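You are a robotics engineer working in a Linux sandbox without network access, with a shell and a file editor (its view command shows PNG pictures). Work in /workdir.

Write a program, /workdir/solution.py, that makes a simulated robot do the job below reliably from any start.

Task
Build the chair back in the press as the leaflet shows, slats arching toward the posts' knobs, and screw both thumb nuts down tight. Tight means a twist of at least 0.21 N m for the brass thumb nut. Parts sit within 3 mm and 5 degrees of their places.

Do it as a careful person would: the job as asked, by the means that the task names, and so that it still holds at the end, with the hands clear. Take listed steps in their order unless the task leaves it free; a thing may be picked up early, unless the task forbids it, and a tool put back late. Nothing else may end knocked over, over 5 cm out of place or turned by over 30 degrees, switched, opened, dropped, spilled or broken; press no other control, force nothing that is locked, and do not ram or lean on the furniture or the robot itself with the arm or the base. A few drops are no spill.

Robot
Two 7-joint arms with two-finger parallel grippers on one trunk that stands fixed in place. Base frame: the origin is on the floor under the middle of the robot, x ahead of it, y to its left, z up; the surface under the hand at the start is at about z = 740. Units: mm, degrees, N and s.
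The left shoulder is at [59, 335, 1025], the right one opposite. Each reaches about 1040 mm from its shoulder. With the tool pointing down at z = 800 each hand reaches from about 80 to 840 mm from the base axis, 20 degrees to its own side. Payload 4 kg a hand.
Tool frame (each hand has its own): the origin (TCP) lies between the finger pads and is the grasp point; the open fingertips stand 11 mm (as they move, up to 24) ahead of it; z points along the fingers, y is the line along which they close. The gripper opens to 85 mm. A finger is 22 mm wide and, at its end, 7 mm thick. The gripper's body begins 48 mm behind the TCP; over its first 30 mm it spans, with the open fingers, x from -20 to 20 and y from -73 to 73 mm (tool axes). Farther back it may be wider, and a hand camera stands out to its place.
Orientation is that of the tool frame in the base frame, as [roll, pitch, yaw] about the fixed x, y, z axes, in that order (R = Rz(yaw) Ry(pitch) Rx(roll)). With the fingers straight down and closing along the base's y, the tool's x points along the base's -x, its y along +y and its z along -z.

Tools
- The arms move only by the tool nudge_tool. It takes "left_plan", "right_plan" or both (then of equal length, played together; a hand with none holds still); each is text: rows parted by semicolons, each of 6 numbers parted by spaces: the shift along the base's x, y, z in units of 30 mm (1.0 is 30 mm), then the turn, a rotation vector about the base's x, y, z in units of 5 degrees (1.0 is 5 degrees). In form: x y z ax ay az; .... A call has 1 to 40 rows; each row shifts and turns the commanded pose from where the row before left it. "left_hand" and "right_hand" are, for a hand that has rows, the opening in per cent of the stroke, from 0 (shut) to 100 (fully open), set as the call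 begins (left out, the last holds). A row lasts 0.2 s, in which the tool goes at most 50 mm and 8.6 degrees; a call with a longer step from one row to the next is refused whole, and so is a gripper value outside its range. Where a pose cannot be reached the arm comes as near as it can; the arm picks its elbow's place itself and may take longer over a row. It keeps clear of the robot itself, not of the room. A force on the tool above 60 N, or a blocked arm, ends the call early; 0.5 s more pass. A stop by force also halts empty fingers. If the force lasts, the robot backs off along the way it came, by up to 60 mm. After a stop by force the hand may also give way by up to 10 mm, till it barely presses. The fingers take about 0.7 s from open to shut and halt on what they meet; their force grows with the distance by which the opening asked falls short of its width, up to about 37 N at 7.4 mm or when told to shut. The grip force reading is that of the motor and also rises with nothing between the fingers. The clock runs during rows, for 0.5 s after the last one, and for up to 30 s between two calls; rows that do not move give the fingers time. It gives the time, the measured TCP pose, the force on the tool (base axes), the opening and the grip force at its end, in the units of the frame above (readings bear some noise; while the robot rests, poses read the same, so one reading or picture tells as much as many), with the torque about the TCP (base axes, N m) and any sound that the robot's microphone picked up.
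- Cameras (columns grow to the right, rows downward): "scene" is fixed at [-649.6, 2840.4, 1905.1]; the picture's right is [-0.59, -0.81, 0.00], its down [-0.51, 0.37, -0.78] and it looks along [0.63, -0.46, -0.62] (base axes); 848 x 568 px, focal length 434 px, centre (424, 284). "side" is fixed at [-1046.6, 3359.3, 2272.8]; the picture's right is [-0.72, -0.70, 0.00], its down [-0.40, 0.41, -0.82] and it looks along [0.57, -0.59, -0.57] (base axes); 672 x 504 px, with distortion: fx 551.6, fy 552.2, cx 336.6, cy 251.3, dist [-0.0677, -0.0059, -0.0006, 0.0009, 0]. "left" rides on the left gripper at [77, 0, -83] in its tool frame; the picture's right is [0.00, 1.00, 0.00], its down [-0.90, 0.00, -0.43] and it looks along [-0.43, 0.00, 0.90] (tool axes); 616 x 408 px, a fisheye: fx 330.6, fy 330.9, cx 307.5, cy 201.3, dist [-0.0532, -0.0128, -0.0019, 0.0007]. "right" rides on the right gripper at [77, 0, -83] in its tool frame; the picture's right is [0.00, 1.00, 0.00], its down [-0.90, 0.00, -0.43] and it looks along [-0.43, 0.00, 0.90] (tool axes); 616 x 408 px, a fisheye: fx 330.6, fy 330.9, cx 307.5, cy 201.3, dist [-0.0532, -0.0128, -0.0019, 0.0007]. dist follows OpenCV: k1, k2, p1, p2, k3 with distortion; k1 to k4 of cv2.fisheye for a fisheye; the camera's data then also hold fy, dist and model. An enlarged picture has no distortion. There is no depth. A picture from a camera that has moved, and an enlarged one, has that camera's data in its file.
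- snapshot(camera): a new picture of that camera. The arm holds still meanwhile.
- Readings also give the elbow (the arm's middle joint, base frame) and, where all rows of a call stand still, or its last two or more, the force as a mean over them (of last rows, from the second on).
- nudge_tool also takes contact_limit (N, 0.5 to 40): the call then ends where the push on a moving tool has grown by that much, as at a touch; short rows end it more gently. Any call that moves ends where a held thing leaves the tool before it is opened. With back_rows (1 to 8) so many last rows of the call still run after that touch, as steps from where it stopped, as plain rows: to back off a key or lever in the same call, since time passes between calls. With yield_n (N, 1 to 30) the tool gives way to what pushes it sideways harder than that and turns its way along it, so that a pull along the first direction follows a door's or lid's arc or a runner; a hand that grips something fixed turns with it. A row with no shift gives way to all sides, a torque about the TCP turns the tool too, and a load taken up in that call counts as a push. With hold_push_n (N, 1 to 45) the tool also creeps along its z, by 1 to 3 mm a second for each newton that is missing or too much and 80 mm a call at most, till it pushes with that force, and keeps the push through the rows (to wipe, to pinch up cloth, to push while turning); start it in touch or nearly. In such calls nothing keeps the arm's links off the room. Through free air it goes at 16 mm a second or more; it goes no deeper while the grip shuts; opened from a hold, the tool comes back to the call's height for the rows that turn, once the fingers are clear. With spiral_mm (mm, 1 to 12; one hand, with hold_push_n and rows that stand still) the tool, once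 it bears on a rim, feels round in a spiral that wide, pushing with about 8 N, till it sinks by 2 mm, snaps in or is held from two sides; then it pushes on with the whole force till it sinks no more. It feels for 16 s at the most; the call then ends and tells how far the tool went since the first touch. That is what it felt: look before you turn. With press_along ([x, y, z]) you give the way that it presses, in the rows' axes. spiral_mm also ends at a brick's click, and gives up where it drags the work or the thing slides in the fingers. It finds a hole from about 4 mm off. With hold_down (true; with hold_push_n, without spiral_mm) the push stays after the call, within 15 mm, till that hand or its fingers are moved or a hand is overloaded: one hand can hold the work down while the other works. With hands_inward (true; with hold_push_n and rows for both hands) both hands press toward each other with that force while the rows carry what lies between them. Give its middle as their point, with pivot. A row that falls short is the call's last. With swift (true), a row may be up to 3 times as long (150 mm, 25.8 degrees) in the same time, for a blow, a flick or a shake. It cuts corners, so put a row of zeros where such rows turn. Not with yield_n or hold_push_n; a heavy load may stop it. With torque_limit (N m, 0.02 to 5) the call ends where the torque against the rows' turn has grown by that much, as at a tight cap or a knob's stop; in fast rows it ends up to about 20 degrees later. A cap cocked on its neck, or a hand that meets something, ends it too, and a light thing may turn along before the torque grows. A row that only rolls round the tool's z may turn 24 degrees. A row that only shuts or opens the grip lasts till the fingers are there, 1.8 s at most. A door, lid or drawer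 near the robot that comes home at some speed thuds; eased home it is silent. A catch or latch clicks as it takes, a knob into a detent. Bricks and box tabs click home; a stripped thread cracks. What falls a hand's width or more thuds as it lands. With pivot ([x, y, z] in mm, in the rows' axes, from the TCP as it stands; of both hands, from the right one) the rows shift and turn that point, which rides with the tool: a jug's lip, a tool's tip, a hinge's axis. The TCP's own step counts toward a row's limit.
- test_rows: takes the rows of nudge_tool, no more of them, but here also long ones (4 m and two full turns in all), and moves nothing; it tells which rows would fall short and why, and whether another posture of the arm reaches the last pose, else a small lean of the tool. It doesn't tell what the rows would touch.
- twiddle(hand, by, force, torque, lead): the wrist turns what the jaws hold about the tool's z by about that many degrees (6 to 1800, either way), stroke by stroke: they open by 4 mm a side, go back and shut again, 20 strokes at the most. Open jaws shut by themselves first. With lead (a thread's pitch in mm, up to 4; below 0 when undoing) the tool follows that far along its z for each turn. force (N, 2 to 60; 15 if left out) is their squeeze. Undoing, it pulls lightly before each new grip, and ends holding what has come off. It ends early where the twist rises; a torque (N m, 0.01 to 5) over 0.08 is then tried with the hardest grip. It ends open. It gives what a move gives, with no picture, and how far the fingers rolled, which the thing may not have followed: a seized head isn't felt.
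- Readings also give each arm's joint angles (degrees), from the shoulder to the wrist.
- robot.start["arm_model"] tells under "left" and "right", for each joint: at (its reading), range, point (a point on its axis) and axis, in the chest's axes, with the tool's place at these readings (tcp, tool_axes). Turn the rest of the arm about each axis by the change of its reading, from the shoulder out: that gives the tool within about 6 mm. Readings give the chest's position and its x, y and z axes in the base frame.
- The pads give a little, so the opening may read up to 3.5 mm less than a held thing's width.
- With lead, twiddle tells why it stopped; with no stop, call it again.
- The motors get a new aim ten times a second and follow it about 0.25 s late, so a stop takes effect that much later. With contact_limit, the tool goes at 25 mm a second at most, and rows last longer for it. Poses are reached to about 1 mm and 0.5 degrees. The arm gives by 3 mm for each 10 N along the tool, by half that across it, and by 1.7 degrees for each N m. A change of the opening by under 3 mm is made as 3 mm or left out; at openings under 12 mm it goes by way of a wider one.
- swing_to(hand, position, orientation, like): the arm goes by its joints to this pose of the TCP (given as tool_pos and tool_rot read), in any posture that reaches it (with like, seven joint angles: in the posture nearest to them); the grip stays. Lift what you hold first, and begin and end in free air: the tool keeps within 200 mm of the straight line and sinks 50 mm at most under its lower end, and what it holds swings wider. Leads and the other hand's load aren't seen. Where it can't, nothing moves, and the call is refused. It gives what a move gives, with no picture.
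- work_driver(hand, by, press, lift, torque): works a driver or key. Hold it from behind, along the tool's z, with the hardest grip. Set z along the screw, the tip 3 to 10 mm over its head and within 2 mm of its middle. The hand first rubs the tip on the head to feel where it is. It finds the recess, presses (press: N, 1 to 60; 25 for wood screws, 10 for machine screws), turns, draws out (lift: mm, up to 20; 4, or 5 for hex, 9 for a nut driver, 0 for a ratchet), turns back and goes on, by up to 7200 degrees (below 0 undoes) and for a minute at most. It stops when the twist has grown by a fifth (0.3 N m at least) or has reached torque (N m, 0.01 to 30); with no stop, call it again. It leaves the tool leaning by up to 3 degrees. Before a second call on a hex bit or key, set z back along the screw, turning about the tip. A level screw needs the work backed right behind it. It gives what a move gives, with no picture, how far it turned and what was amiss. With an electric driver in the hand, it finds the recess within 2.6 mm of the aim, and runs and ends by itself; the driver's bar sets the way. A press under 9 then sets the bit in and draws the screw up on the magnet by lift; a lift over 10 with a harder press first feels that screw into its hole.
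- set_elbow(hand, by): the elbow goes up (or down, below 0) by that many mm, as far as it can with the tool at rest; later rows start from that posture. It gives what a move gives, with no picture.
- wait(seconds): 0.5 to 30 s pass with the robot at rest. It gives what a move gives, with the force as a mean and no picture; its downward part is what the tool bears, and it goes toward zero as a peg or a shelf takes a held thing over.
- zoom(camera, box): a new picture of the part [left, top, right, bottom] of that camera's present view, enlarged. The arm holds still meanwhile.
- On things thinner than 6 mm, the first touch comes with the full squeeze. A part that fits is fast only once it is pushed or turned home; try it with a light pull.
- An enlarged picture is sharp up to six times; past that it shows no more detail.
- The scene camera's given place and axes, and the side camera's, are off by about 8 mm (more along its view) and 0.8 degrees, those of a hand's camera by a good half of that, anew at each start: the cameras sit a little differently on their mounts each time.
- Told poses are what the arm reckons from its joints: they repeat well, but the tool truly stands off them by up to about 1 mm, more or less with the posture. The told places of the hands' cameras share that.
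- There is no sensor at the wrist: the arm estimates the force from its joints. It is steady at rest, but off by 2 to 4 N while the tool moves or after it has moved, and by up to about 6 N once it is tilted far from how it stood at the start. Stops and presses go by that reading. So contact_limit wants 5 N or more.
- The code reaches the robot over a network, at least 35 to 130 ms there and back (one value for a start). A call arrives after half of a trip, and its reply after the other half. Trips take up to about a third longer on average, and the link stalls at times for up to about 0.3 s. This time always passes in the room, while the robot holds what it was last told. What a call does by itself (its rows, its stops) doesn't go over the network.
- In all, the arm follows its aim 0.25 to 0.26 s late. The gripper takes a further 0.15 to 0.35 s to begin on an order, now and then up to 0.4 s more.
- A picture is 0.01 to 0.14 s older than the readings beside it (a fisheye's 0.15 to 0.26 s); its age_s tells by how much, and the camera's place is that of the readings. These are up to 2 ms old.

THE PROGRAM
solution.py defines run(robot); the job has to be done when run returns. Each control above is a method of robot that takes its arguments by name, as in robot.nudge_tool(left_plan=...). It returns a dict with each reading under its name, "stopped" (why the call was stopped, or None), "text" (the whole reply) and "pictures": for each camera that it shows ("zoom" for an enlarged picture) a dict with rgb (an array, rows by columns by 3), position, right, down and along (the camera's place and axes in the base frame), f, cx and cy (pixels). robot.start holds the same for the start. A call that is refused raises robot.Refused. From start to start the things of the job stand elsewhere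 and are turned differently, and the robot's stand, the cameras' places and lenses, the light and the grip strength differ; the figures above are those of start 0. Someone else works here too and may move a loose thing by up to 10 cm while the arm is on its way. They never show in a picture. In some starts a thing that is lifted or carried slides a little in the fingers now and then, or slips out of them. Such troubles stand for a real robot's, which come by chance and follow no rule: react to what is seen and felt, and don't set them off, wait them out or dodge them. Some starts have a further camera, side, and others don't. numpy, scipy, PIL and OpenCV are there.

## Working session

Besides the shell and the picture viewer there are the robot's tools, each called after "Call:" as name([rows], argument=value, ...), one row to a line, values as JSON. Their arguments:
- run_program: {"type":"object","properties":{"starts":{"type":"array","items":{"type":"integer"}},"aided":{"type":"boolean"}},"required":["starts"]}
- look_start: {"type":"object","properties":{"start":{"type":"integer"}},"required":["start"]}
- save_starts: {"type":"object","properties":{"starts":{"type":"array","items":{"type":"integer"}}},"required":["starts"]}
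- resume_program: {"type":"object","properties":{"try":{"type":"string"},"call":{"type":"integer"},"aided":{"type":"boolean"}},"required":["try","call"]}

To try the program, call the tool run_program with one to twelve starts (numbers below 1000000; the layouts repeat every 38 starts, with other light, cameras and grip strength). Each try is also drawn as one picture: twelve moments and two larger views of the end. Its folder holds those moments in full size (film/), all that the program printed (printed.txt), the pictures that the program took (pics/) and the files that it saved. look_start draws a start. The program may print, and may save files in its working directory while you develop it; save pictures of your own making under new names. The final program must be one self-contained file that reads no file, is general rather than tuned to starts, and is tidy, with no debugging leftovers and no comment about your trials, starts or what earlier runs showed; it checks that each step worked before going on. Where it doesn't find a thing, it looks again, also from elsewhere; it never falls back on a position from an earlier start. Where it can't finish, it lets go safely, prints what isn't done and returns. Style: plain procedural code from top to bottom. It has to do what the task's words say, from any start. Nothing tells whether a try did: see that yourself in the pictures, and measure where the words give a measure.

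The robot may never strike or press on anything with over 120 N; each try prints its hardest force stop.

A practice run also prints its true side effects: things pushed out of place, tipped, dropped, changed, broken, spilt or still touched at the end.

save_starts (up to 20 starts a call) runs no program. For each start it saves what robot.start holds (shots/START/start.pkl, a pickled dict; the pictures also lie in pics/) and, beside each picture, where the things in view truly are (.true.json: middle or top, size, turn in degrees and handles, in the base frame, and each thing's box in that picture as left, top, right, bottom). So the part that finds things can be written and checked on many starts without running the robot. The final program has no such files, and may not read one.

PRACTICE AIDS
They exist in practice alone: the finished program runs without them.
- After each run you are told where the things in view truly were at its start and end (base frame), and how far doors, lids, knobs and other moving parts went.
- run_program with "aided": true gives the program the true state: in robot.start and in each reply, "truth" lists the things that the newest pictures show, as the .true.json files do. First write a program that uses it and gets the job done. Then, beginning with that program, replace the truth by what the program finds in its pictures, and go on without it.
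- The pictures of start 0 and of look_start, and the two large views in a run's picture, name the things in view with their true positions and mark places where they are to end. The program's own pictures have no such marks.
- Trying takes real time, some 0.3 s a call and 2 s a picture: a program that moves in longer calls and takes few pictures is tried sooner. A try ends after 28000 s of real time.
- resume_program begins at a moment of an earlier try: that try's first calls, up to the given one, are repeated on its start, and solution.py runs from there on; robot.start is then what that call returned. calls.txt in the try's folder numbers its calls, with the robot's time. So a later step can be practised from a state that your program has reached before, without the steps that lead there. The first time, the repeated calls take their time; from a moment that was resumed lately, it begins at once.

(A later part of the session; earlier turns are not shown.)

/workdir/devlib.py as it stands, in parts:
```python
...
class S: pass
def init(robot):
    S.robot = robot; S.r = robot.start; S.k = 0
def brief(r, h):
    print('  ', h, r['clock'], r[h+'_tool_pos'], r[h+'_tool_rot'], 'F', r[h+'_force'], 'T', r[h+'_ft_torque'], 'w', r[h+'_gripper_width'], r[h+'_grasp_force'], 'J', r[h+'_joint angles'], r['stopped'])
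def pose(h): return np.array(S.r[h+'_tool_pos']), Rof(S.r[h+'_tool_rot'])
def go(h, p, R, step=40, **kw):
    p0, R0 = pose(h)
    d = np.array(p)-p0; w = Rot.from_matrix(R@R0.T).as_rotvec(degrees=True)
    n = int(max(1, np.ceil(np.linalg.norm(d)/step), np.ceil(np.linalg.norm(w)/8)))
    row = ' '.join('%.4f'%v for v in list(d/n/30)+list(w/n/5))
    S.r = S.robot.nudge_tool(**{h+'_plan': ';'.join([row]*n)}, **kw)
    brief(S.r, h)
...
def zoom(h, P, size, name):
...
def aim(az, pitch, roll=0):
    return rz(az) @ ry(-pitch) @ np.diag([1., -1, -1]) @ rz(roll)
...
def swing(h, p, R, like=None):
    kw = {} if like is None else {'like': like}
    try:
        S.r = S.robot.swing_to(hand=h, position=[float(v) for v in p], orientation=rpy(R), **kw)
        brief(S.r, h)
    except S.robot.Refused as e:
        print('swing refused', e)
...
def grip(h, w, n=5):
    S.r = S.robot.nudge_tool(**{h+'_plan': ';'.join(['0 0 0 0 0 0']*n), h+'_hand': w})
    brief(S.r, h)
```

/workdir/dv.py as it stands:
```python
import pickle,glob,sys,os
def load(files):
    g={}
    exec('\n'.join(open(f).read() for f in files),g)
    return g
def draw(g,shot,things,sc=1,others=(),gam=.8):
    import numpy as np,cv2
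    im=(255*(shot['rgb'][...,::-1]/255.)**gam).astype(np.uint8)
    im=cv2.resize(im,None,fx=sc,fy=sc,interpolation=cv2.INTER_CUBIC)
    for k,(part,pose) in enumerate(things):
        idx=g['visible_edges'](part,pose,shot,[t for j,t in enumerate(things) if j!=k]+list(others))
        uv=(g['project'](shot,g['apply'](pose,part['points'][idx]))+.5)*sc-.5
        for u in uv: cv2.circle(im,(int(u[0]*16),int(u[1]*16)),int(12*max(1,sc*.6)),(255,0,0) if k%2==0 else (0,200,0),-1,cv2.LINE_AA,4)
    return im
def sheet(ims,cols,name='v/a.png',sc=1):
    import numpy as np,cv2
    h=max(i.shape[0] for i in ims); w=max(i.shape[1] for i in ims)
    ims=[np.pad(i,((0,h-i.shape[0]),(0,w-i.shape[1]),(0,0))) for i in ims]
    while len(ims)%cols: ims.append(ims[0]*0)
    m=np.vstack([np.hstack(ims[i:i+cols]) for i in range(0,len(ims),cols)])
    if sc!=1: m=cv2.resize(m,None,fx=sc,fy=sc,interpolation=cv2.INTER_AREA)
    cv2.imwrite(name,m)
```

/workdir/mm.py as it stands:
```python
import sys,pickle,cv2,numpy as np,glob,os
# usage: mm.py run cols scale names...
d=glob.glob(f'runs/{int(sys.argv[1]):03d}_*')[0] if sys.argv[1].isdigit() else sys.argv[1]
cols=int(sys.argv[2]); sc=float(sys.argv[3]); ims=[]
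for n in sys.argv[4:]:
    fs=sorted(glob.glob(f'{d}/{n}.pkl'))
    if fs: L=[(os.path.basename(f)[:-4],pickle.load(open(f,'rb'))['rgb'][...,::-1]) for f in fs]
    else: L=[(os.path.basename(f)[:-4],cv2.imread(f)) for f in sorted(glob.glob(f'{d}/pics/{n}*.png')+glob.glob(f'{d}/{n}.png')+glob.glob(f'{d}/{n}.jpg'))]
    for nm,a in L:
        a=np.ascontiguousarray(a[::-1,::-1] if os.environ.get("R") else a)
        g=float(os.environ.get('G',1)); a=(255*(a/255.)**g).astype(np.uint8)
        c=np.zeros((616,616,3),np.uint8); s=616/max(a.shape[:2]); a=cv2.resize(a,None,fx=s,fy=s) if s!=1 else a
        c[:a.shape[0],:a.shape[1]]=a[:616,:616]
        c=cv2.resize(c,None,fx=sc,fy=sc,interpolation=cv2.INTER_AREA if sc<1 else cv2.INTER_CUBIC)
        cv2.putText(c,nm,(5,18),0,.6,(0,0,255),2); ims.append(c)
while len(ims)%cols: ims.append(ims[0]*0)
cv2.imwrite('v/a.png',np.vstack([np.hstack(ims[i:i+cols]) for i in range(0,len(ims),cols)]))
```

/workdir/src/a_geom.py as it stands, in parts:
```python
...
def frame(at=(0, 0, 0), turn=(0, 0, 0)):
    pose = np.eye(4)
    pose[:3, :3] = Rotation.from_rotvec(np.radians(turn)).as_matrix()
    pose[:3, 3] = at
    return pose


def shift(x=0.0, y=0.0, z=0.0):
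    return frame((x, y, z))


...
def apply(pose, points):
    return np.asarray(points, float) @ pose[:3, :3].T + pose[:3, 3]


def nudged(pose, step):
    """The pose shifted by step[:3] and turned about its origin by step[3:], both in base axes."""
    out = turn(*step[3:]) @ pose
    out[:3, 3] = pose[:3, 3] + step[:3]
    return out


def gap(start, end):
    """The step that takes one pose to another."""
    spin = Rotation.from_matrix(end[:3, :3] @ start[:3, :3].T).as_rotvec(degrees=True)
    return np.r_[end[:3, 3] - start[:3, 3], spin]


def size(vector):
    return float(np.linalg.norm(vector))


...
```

View /workdir/v/a.png

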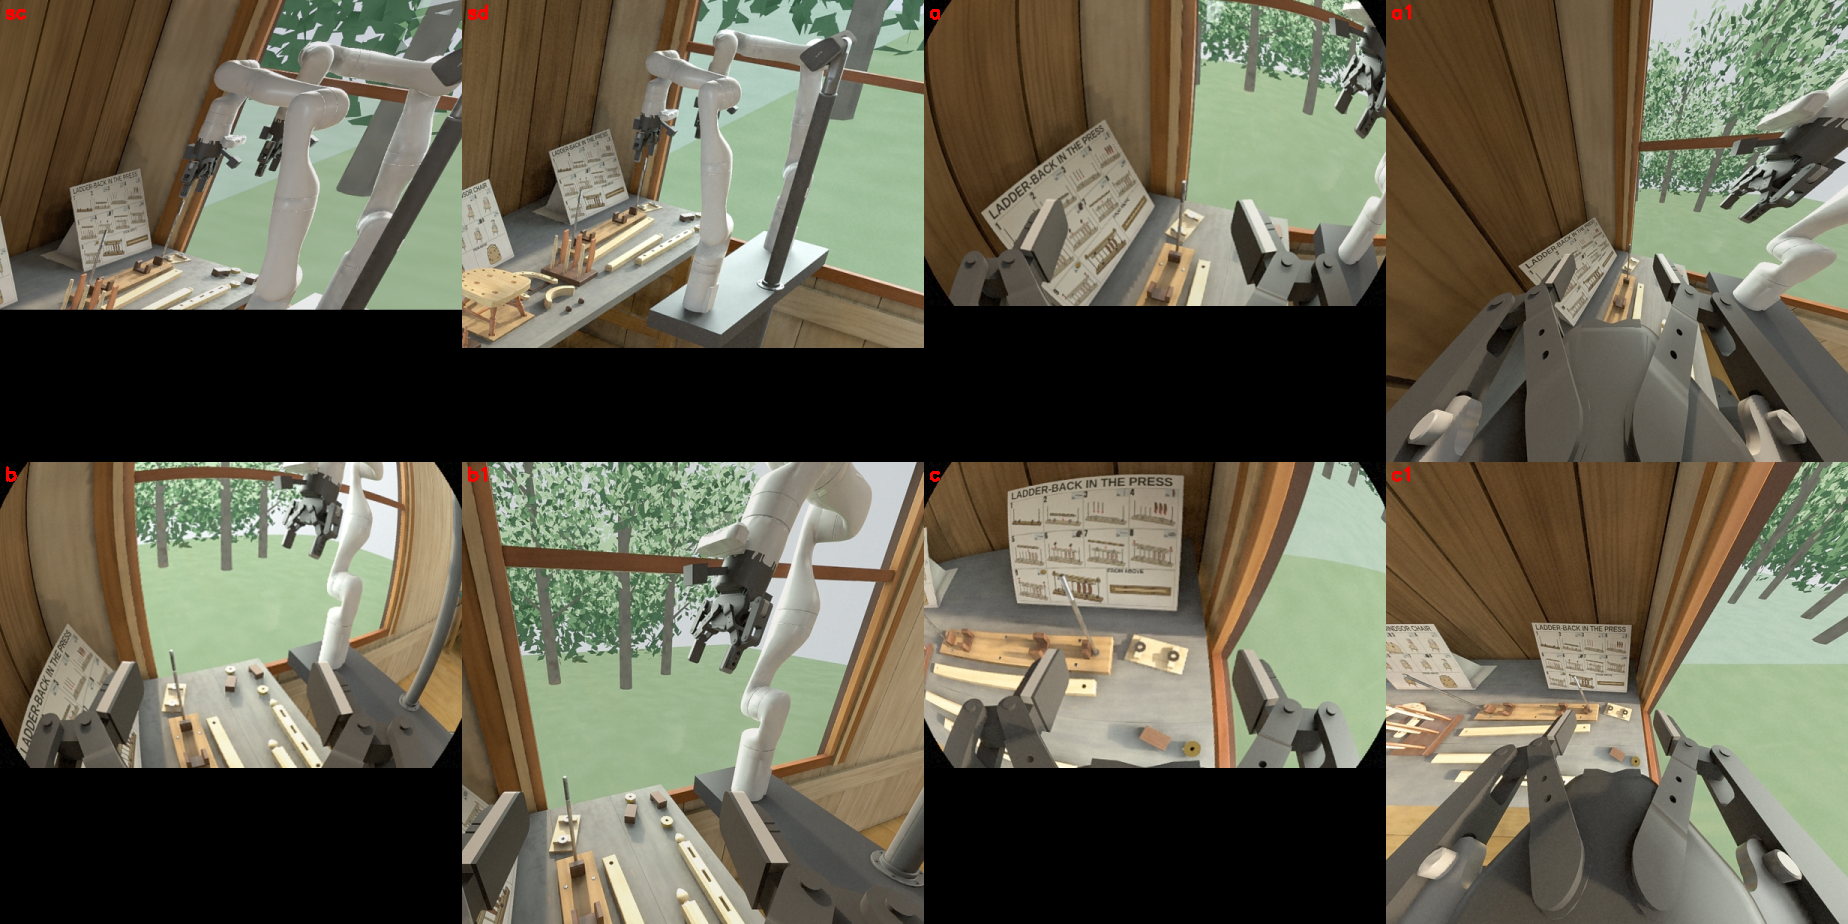

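```bash
cd /workdir; cat > ik1.py <<'E'
from dv import *
g=load(['src/a_geom.py']); globals().update(g)
import re,ast
st=pickle.load(open('shots/0/start.pkl','rb')); AM=st['arm_model']
def fk(h,q):
    m=AM[h]; T=shift(0,0,1024.8); pts=[];axs=[]
    for a,a0,p,ax in zip(q,m['at'],m['point'],m['axis']):
        pts.append(apply(T,p)); axs.append(T[:3,:3]@ax)
        T=T@frame(p,np.array(ax)*(a-a0))@frame(-np.array(p))
    E=frame(m['tcp']); E[:3,:3]=Rotation.from_matrix(np.array(m['tool_axes']).T).as_matrix()
    return T@E,np.array(pts),np.array(axs)
def jac(T,pts,axs): return np.vstack([np.cross(axs,T[:3,3]-pts).T*np.pi/180,axs.T])
def track(h,q,B,W):
    A=fk(h,q)[0]; d=gap(A,B); n=int(max(size(d[:3])/10,size(d[3:])/2))+1; q=np.array(q,float)
    for k in range(n):
        G=nudged(A,d*(k+1)/n)
        for it in range(3):
            T,p,a=fk(h,q); J=jac(T,p,a)*W; q=q+W*np.linalg.pinv(J)@gap(T,G) if 0 else q+W*(np.linalg.pinv(J)@gap(T,G))
    return q
np.set_printoptions(precision=0,suppress=True,linewidth=170)
if __name__=='__main__':
  for f in sorted(glob.glob('runs/00[456]*/printed.txt')):
    last={}
    for l in open(f):
        m=re.match(r'\s+(left|right) \S+ (\[.*?\]) (\[.*?\]) F.* J (\[.*?\]) (.*)',l)
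        if not m: continue
        h=m[1]; p,r,q=[np.array(ast.literal_eval(m[k])) for k in (2,3,4)]
        T,pts,_=fk(h,q)
        if h in last and np.abs(q-last[h]).max()>8:
            qp=track(h,last[h],T,np.ones(7))
            print(h,'fkerr %.1f'%size(T[:3,3]-p),'q',q,'err',qp-q,'elbow',pts[3],fk(h,qp)[1][3])
        last[h]=q
E
python3 ik1.py
```

```text
right fkerr 0.3 q [ 18.  52.  -3.  16.  -0. 118. 160.] err [-0.  0. -1. -0.  1.  0. -0.] elbow [ 378. -233. 1283.] [ 378. -233. 1283.]
right fkerr 0.5 q [ 17.  40.  -8.  83.  -6.  81. 158.] err [ 0. -0.  1.  0. -0.  0.  0.] elbow [ 319. -255. 1348.] [ 318. -253. 1348.]
right fkerr 0.5 q [ 37.  57. -10.  48.  -9.  94. 136.] err [ 0. -0.  1.  0. -1.  0.  0.] elbow [ 343. -120. 1255.] [ 342. -119. 1255.]
right fkerr 0.9 q [-21.  39. -30.  91.  16.  80. 167.] err [ 16.  -4.  26.   1. -13.  -2.  14.] elbow [ 302. -430. 1354.] [ 300. -357. 1369.]
left fkerr 1.1 q [ -95.   30. -107.  122.   41.   53.  150.] err [-19. -18.   2.   0. -29. -11.  33.] elbow [  28.  531. 1394.] [  17.  395. 1439.]
left fkerr 0.7 q [  23.   14.  -31.  107.   81.   50. -104.] err [-11.   3. -15.  -0.   3.   5.  -1.] elbow [ 151.  297. 1434.] [ 174.  312. 1430.]
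right fkerr 0.6 q [-49.  17. -31. 114. -69.  76. 115.] err [-10.   3. -13.  -0.   3.  -5.  -2.] elbow [ 134. -425. 1428.] [ 125. -452. 1422.]
left fkerr 0.6 q [ 109.   30.   87.  110.    9.   16. -135.] err [ -83.  -16. -115.   -2.   72.   34.  -59.] elbow [   2.  123. 1387.] [ 148.  294. 1435.]
left fkerr 0.6 q [142.   6. 151.  96.  -6.  70.  10.] err [22. -1. 19. -1.  3. -0. -3.] elbow [  32.  287. 1443.] [  30.  303. 1444.]
right fkerr 0.5 q [-67. -36. -55. 117. -46.  49.  26.] err [-3. -3.  1.  0. -4.  3.  4.] elbow [ -48. -102. 1362.] [ -41.  -83. 1350.]
right fkerr 0.7 q [-69. -34. -64. 126. -52.  37.  31.] err [ 0.  0. -0. -0.  0. -0. -0.] elbow [ -35. -108. 1370.] [ -35. -110. 1371.]
right fkerr 0.6 q [-105.  -43.  -92.   88.  -49.   65.   14.] err [ 0. -0.  0. -0. -0.  0.  0.] elbow [ 126.  -45. 1328.] [ 126.  -45. 1328.]
right fkerr 0.8 q [ -85.  -86.  -49.  144. -111.   68.   59.] err [   1.   67.  -72.   -0.   65. -109.  -53.] elbow [  16.   88. 1050.] [  29. -189. 1421.]
right fkerr 0.2 q [-118.  -78.  -76.   22.  -33.  118.  -86.] err [ -1.  -4.  23.   0. -21.   4.   4.] elbow [ 245.   39. 1108.] [ 256.   38. 1082.]
right fkerr 0.4 q [-128.  -88. -148.   10.   19.  117. -116.] err [  2.  -3.  64.  -1. -62.   3.   6.] elbow [ 304.   13. 1038.] [ 294.   20. 1010.]
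right fkerr 0.5 q [-126.  -81. -138.   15.   12.  117. -111.] err [-1.  1. -9.  0.  8.  0. -2.] elbow [ 289.   18. 1087.] [ 293.   14. 1092.]
right fkerr 0.7 q [-144.  -44. -122.   85.   89.  -92.  -66.] err [ 0. -0.  1. -0. -0. -1. -0.] elbow [ 291. -141. 1321.] [ 292. -138. 1319.]
right fkerr 0.5 q [-148.  -63. -131.   94.   76.  -88.  -43.] err [ 0. -0.  0. -0. -0. -0. -0.] elbow [ 369. -115. 1214.] [ 369. -114. 1213.]
right fkerr 0.1 q [-144.  -44. -123.   86.   90.  -91.  -66.] err [ 0. -0.  0. -0. -0. -0. -0.] elbow [ 292. -142. 1322.] [ 292. -142. 1322.]
right fkerr 0.5 q [ -82.  -37. -120.  117.   -0.  -21.  -33.] err [  6.  -9.  14.  -0.  27.  -2. -33.] elbow [  11.  -79. 1359.] [ -27.  -40. 1317.]
right fkerr 0.7 q [ -87.  -65. -143.  111.  -48.  -39.  -16.] err [ 11. -10.  19.  -0.  15.  14. -28.] elbow [  24.   52. 1198.] [ -55.   63. 1124.]
right fkerr 0.7 q [ -85.  -36. -140.  110.  -68.  -29.   28.] err [ 12.  -9.  21.  -0.   8.  14. -16.] elbow [  22.  -84. 1365.] [ -40.  -49. 1322.]
right fkerr 0.7 q [ -89.  -11. -136.  121. -125.  -53.   67.] err [ 0. -0.  0. -0. -0.  0.  0.] elbow [  43. -245. 1437.] [  43. -245. 1437.]
right fkerr 0.6 q [-104.  -59. -143.  125. -143.  -27.   35.] err [-0.  0. -0.  0.  1. -0. -1.] elbow [ 134.   25. 1240.] [ 135.   24. 1241.]
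right fkerr 0.5 q [ -89.  -41. -149.  145.  -51.  -44.  -23.] err [ 29. -40.  60.  -1. -79.  80.  71.] elbow [  38.  -51. 1340.] [-159.   24. 1085.]
right fkerr 0.6 q [ -88.  -78. -148.  112.  -27.  -76.  -31.] err [-1.  0. -1.  0.  0. -0.  1.] elbow [  31.   81. 1113.] [  35.   81. 1115.]
left fkerr 0.4 q [127. -62.  85. 111. -30.  13.  93.] err [-102.   87.  -46.   -1.  -73.   77.   35.] elbow [ 290.  617. 1230.] [ 229.  258. 1403.]
left fkerr 0.6 q [151. -79.  84.  52.  -4.  86.  79.] err [ -0.   5.  14.   0. -13.   2.   7.] elbow [ 426.  518. 1112.] [ 418.  513. 1151.]
left fkerr 0.7 q [ 29. -15.  14. 104.  14.  56. -18.] err [ 4. -0.  3.  0.  2.  0. -2.] elbow [ -30.  385. 1432.] [ -27.  393. 1432.]
right fkerr 0.5 q [  8. -25.  11. 144.  14.   1.  -8.] err [ 0. -0.  0. -0.  0.  0. -0.] elbow [-113. -360. 1407.] [-113. -360. 1407.]
```

```bash
cd /workdir; cat >> devlib.py <<'E'
def fine(h, p, R, **kw):
    go(h, p, R, **kw)
    for _ in range(2):
        p0, R0 = pose(h)
        if np.linalg.norm(p0-p) < .25 and np.linalg.norm(Rot.from_matrix(R@R0.T).as_rotvec(degrees=True)) < .15: break
        go(h, p, R)
def rel(h, d, n=1, w=(0,0,0), **kw):
    row = ' '.join('%.4f'%v for v in list(np.array(d)/n/30)+list(np.array(w)/n/5))
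    S.r = S.robot.nudge_tool(**{h+'_plan': ';'.join([row]*n)}, **kw)
    brief(S.r, h); extra()
def extra():
    for l in S.r['text'].split('\n'):
        if not l.startswith(('left_','right_','clock','chest','left joints','right joints','stops so')): print('      >', l)
def tr(*names):
    for t in S.r.get('truth') or []:
        if any(n in t['name'] for n in names): print('      T', t)
E
cat > exp.py <<'E'
def run(robot):
    init(robot)
    swing('left', [480, 330, 1100], aim(0,20), like=[0,0,0,90,0,60,0])
    swing('right', [361, -34, 1000], aim(88.16,0), like=[30,20,0,100,0,60,-60])
    go('right',[360.8,-34,800],aim(88.16,0),right_hand=55)
    fine('right',[360.8,-34,767],aim(88.16,0))
    grip('right',0,6)
    go('right',[360.8,-34,850],aim(88.16,0))
    zoom('right',[361,-74,840],150,'held')
    fine('right',[603.05,2.4,830],aim(90,0))
    zoom('right',[603,-70,800],200,'hover')
    rel('right',[0,0,-40],8,contact_limit=8)
    grip('right',55,4)
    go('right',[603.05,2.4,900],aim(90,0))
    go('right',[500,-100,950],aim(60,40))
    zoom('right',[603,100,790],200,'seated'); tr('post')
    go('right',[570,-130,900],aim(75,50))
    # first rung
    go('left',[450,454,930],aim(0,25),left_hand=35)
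    fine('left',[450,454,885],aim(0,25))
    grip('left',0,5)
    go('left',[450,454,935],aim(0,25))
    go('left',[450,454,1040],aim(0,25))
    go('left',[500,170,1040],aim(0,25))
    go('left',[603,169.4,1000],aim(0,25))
    fine('left',[603,169.4,885+47+4],aim(0,25))
    zoom('right',[603,169,800],50,'r_hover'); zoom('left',[603,169,800],60,'r_own')
    for k in range(6):
        rel('left',[0,0,-4],2,contact_limit=10)
        if S.r['stopped']: break
    zoom('right',[603,169,800],50,'r_in')
    rel('left',[0,0,-3],2); rel('left',[0,0,0],3); rel('left',[0,0,-3],2); rel('left',[0,0,0],3); rel('left',[0,0,5],2)
    grip('left',35,4)
    go('left',[590,169.4,980],aim(0,25))
    zoom('right',[603,169,850],170,'r_done'); tr('rung')
    # push its top sideways
    grip('left',0,4)
    go('left',[575,169.4,980],aim(0,25)); go('left',[575,169.4,925],aim(0,25))
    for k in range(8): rel('left',[1.5,0,0],1); 
    zoom('right',[603,169,850],170,'r_push'); tr('rung')
    rel('left',[-15,0,0],1)
    zoom('right',[603,169,850],170,'r_after'); tr('rung')
E
cat devlib.py exp.py > solution.py
```

```text
(no output)
```

Call:
run_program(starts=[0], aided=true)

```text
start 0: the program ran to its end; ended at 74 s after 62 calls; force stops 0; side effects: none; picture: runs/007_start0/film.png
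truly, at the start (base frame, mm): ash chair post middle [361.0, -34.0, 754.0], turned -92.0 degrees; ash chair post middle [419.0, 93.0, 754.0], turned -89.0 degrees; short oak rung middle [450.0, 454.0, 818.0], turned -90.0 degrees; short oak rung middle [505.0, 454.0, 818.0], turned -90.0 degrees; short oak rung middle [560.0, 454.0, 818.0], turned -90.0 degrees; arched cherry slat middle [451.0, 382.0, 818.0], turned -90.0 degrees; arched cherry slat middle [506.0, 382.0, 818.0], turned -90.0 degrees; arched cherry slat middle [561.0, 382.0, 818.0], turned -90.0 degrees; walnut saddle block middle [436.0, -351.0, 752.0], turned -29.0 degrees; walnut saddle block middle [341.0, -377.0, 752.0], turned -174.0 degrees; press bar middle [521.0, 27.0, 750.0], turned -88.0 degrees; steel washer middle [621.0, -319.0, 756.0], turned -107.0 degrees; steel washer middle [601.0, -386.0, 756.0], turned -107.0 degrees; brass thumb nut middle [357.0, -292.0, 747.0], turned -87.0 degrees; brass thumb nut middle [414.0, -417.0, 747.0], turned -67.0 degrees
truly, at the end (base frame, mm): ash chair post middle [603.0, 3.0, 782.0], turned -90.0 degrees; ash chair post middle [419.0, 93.0, 754.0], turned -89.0 degrees; short oak rung middle [603.0, 170.0, 851.0], turned -90.0 degrees; short oak rung middle [505.0, 454.0, 818.0], turned -90.0 degrees; short oak rung middle [560.0, 454.0, 818.0], turned -90.0 degrees; arched cherry slat middle [451.0, 382.0, 818.0], turned -90.0 degrees; arched cherry slat middle [506.0, 382.0, 818.0], turned -90.0 degrees; arched cherry slat middle [561.0, 382.0, 818.0], turned -90.0 degrees; walnut saddle block middle [436.0, -351.0, 752.0], turned -29.0 degrees; walnut saddle block middle [341.0, -377.0, 752.0], turned -174.0 degrees; press bar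 middle [521.0, 27.0, 750.0], turned -88.0 degrees; steel washer middle [621.0, -319.0, 756.0], turned -107.0 degrees; steel washer middle [601.0, -386.0, 756.0], turned -107.0 degrees; brass thumb nut middle [357.0, -292.0, 747.0], turned -87.0 degrees; brass thumb nut middle [414.0, -417.0, 747.0], turned -67.0 degrees; parts block middle [505.0, 421.0, 751.0], turned -90.0 degrees
, 32.9, -52.4] None
      > hardest press of base, trunk or arm so far: 69 N
   left 70.3 [581.0, 168.8, 924.6] [-179.9, -24.8, -0.3] F [2.0, -1.6, 1.9] T [0.42, 0.34, 0.24] w 0.0 26.1 J [7.5, 27.1, -20.7, 103.5, 37.0, 33.0, -52.2] None
      > hardest press of base, trunk or arm so far: 69 N
   left 71.1 [583.2, 169.0, 924.8] [-179.9, -24.8, -0.3] F [1.0, -1.2, 1.3] T [0.42, 0.15, 0.23] w 0.0 26.0 J [7.4, 27.3, -20.7, 103.1, 36.9, 33.1, -51.9] None
      > hardest press of base, trunk or arm so far: 69 N
   left 71.8 [584.6, 169.1, 924.6] [-179.9, -24.8, -0.3] F [1.2, -0.9, 0.6] T [0.35, 0.16, 0.27] w 0.0 26.3 J [7.3, 27.5, -20.8, 102.9, 36.9, 33.2, -51.8] None
      > hardest press of base, trunk or arm so far: 69 N
   left 72.5 [585.8, 169.7, 924.8] [-179.9, -24.8, -0.3] F [1.3, -0.8, 0.0] T [0.29, 0.11, 0.29] w 0.0 26.4 J [7.2, 27.6, -20.8, 102.6, 36.8, 33.3, -51.6] None
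      > hardest press of base, trunk or arm so far: 69 N
   left 73.3 [586.9, 168.6, 924.9] [-179.9, -24.8, -0.3] F [1.0, -0.7, -0.6] T [0.38, 0.09, 0.24] w 0.0 26.6 J [7.3, 27.8, -20.8, 102.4, 36.8, 33.4, -51.6] None
      > hardest press of base, trunk or arm so far: 69 N
r_push [202, 0, 399, 50] 2.53 times; it has an f, cx and cy of its own 835.1 331.9 833.0 (616, 616, 3)
      T {'name': 'short oak rung', 'centre': [608.0, 169.0, 851.0], 'size': [13.0, 13.0, 138.0], 'yaw': -90.0, 'tilt': 4, 'foot_top_z': [782.0, 920.0]}
      T {'name': 'short oak rung', 'centre': [505.0, 454.0, 818.0], 'size': [13.0, 13.0, 138.0], 'yaw': -90.0, 'tilt': 0, 'foot_top_z': [749.0, 887.0]}
      T {'name': 'short oak rung', 'centre': [560.0, 454.0, 818.0], 'size': [13.0, 13.0, 138.0], 'yaw': -90.0, 'tilt': 0, 'foot_top_z': [749.0, 887.0]}
   left 74.2 [572.4, 168.8, 924.7] [-179.9, -24.9, -0.3] F [2.5, -1.1, -0.3] T [0.43, 0.45, 0.27] w 0.0 26.7 J [8.1, 26.2, -20.3, 105.0, 37.1, 32.3, -53.0] None
      > hardest press of base, trunk or arm so far: 69 N
r_after [202, 0, 399, 50] 2.53 times; it has an f, cx and cy of its own 835.1 331.9 833.0 (616, 616, 3)
      T {'name': 'short oak rung', 'centre': [604.0, 169.0, 851.0], 'size': [13.0, 13.0, 138.0], 'yaw': -90.0, 'tilt': 1, 'foot_top_z': [782.0, 920.0]}
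      T {'name': 'short oak rung', 'centre': [505.0, 454.0, 818.0], 'size': [13.0, 13.0, 138.0], 'yaw': -90.0, 'tilt': 0, 'foot_top_z': [749.0, 887.0]}
      T {'name': 'short oak rung', 'centre': [560.0, 454.0, 818.0], 'size': [13.0, 13.0, 138.0], 'yaw': -90.0, 'tilt': 0, 'foot_top_z': [749.0, 887.0]}
```

```bash
cd /workdir; grep -v times runs/007*/printed.txt | sed 's/ J \[[^]]*\]//' | head -52 | cut -c1-200; G=.8 python3 mm.py 7 4 .75 held hover seated r_hover r_own r_in r_done r_push
```

```text
   left 8.3 [479.7, 329.8, 1100.4] [-179.7, -20.1, -0.2] F [0.6, -1.6, 0.9] T [0.53, 0.09, 0.15] w 85.1 0.1 None
   right 15.6 [361.0, -34.1, 999.7] [-179.8, -0.1, 88.2] F [0.1, -0.3, -0.4] T [0.12, 0.14, -0.16] w 85.1 0.0 None
   right 17.2 [360.4, -33.4, 800.0] [179.9, 0.2, 88.1] F [1.2, -0.1, 1.5] T [0.14, 0.33, 0.0] w 47.4 0.1 None
   right 17.9 [361.1, -34.5, 767.2] [179.8, 0.2, 88.1] F [0.5, -0.5, 1.2] T [0.15, 0.17, -0.2] w 47.4 0.1 None
   right 18.6 [361.2, -34.4, 767.4] [-179.8, -0.2, 88.1] F [1.2, -0.4, 1.2] T [0.17, 0.28, -0.15] w 47.4 0.0 None
   right 19.4 [360.1, -33.7, 767.3] [-179.8, -0.2, 88.1] F [1.1, -0.8, 0.7] T [0.27, 0.28, -0.2] w 47.4 0.0 None
   right 21.7 [360.6, -34.0, 766.9] [179.9, 0.0, 88.0] F [0.4, 0.8, 3.7] T [-0.25, 0.22, -0.26] w 28.1 37.1 None
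   right 22.9 [360.9, -34.1, 850.5] [179.8, -0.2, 88.6] F [-0.1, 0.4, -1.8] T [-0.07, 0.22, -0.29] w 28.1 36.5 None
   right 24.9 [603.4, 3.1, 829.2] [-179.8, 0.1, 89.5] F [-0.4, 0.2, -1.0] T [-0.12, 0.12, -0.13] w 28.1 36.5 None
   right 25.6 [602.9, 2.5, 830.0] [-179.8, 0.2, 90.0] F [0.0, 0.4, -1.5] T [-0.18, 0.14, -0.2] w 28.1 37.0 None
   right 26.4 [602.7, 2.2, 830.4] [179.9, -0.2, 90.5] F [0.3, 0.4, -1.3] T [-0.19, 0.2, -0.2] w 28.1 37.2 None
   right 28.9 [602.9, 2.4, 794.6] [179.9, -0.6, 90.2] F [1.7, 1.1, 1.1] T [-0.01, 0.31, -0.31] w 28.1 36.8 stopped in row 8 (right hand): the force on the tool changed by as much as was asked; the com
      > stopped in row 8 (right hand): the force on the tool changed by as much as was asked; the commanded pose now lies on the row's line, as far along as the tool got
   right 30.6 [602.9, 2.6, 794.6] [179.8, 0.1, 90.2] F [0.9, 0.7, 2.0] T [-0.07, 0.17, -0.04] w 46.2 0.1 None
   right 31.7 [602.5, 2.0, 900.3] [179.9, -0.5, 90.2] F [0.6, -0.1, 0.9] T [0.18, 0.16, -0.03] w 46.2 0.0 None
   right 33.5 [532.1, -62.8, 932.1] [177.2, -26.7, 71.4] F [1.5, -1.2, 0.8] T [0.18, 0.42, -0.12] w 46.2 0.0 stopped in row 7 (right hand): the arm was blocked (upper arm on something outside); the co
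      T {'name': 'ash chair post', 'centre': [603.0, 3.0, 782.0], 'size': [414.0, 28.0, 28.0], 'yaw': -90.0, 'tilt': 0, 'foot_top_z': [768.0, 796.0]}
      T {'name': 'ash chair post', 'centre': [419.0, 93.0, 754.0], 'size': [414.0, 28.0, 28.0], 'yaw': -89.0, 'tilt': 180, 'foot_top_z': [740.0, 768.0]}
   right 35.2 [529.8, -57.1, 934.9] [176.3, -27.5, 73.8] F [1.2, -1.7, 0.0] T [0.3, 0.44, 0.19] w 46.2 0.1 stopped in row 2 (right hand): the arm was blocked (upper arm on something outside); the comm
   left 36.9 [449.8, 453.8, 930.1] [179.9, -24.8, -0.2] F [0.1, -1.2, 1.8] T [0.48, 0.12, 0.37] w 30.3 0.2 None
   left 37.9 [449.3, 453.2, 885.1] [180.0, -24.9, 0.3] F [1.5, -0.2, 1.9] T [0.31, 0.23, 0.26] w 30.3 0.1 None
   left 38.6 [450.6, 454.6, 885.1] [179.8, -25.3, -0.1] F [1.5, -0.8, 1.3] T [0.37, 0.19, 0.34] w 30.3 0.0 None
   left 39.4 [450.5, 453.7, 885.1] [180.0, -25.0, -0.2] F [1.0, -0.7, 1.0] T [0.33, 0.14, 0.31] w 30.3 0.0 None
   left 41.5 [450.5, 453.7, 885.2] [-179.9, -25.0, -0.2] F [1.2, -0.5, 1.2] T [0.3, 0.16, 0.3] w 10.7 36.5 None
   left 42.5 [449.4, 454.3, 935.0] [-179.9, -25.1, 0.3] F [2.4, 0.2, 1.0] T [0.21, 0.32, 0.23] w 10.4 37.3 None
   left 43.6 [449.8, 454.0, 1040.0] [-179.9, -24.8, -0.2] F [-0.7, -0.3, -0.4] T [0.28, -0.04, 0.3] w 10.4 36.3 None
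   left 45.7 [501.1, 169.3, 1039.0] [179.9, -25.1, 0.1] F [1.3, 0.8, 0.2] T [0.12, 0.39, 0.13] w 10.4 36.5 None
   left 46.9 [602.8, 169.2, 1001.5] [179.8, -25.1, 0.0] F [0.5, -0.4, -1.9] T [0.37, -0.21, 0.22] w 10.4 36.6 None
   left 47.8 [602.8, 169.6, 935.0] [-179.9, -24.9, -0.1] F [0.0, -0.4, -0.2] T [0.3, -0.02, 0.46] w 10.4 37.0 None
   left 48.5 [603.1, 169.9, 935.9] [-179.9, -24.8, -0.1] F [-0.3, -0.6, -0.8] T [0.33, -0.1, 0.45] w 10.4 36.9 None
   left 49.3 [603.9, 168.9, 936.4] [-179.8, -25.6, -0.1] F [-0.3, -0.6, -2.0] T [0.31, -0.12, 0.38] w 10.4 36.6 None
   left 50.4 [603.2, 169.6, 931.7] [-179.8, -25.5, -0.1] F [0.1, 0.2, -2.8] T [0.18, -0.14, 0.29] w 10.4 36.4 None
      > hardest press of base, trunk or arm so far: 69 N
   left 51.3 [603.4, 169.6, 927.9] [-179.8, -25.5, -0.1] F [0.6, 0.6, -1.7] T [0.24, 0.03, 0.27] w 10.4 36.7 None
      > hardest press of base, trunk or arm so far: 69 N
   left 52.2 [603.4, 169.4, 924.6] [-179.8, -25.5, -0.1] F [0.4, -0.1, -2.0] T [0.31, -0.17, 0.4] w 10.4 36.5 None
      > hardest press of base, trunk or arm so far: 69 N
   left 53.2 [602.8, 168.9, 920.5] [-179.7, -25.5, -0.2] F [0.5, 0.5, -1.8] T [0.29, -0.12, 0.33] w 10.4 37.0 None
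      > hardest press of base, trunk or arm so far: 69 N
   left 54.1 [603.4, 169.1, 917.9] [-179.7, -25.6, -0.2] F [-0.2, 0.0, 1.0] T [0.47, -0.18, 0.44] w 10.4 37.2 None
      > hardest press of base, trunk or arm so far: 69 N
   left 55.1 [603.9, 168.9, 917.8] [-179.8, -25.9, -0.2] F [0.0, -0.2, 6.2] T [0.55, -0.18, 0.44] w 10.4 37.4 None
      > hardest press of base, trunk or arm so far: 69 N
   left 56.1 [605.0, 168.5, 917.9] [-179.8, -26.0, -0.1] F [0.2, 1.0, 9.7] T [0.47, -0.19, 0.35] w 10.7 36.5 None
      > hardest press of base, trunk or arm so far: 69 N
   left 57.2 [604.9, 168.4, 917.9] [-179.9, -26.0, -0.1] F [0.4, 0.5, 9.6] T [0.5, -0.17, 0.37] w 10.7 37.0 None
      > hardest press of base, trunk or arm so far: 69 N
   left 58.1 [605.4, 168.4, 917.7] [-179.9, -26.2, -0.1] F [0.7, 0.5, 13.4] T [0.49, -0.15, 0.37] w 10.7 36.6 None
      > hardest press of base, trunk or arm so far: 69 N
   left 59.3 [605.4, 168.2, 917.7] [-179.9, -26.2, -0.1] F [0.5, 0.5, 13.0] T [0.48, -0.15, 0.36] w 10.7 36.0 None
      > hardest press of base, trunk or arm so far: 69 N
   left 60.2 [604.8, 168.5, 917.9] [180.0, -26.1, -0.1] F [1.5, -0.4, 6.6] T [0.46, -0.22, 0.39] w 10.7 36.5 None
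```

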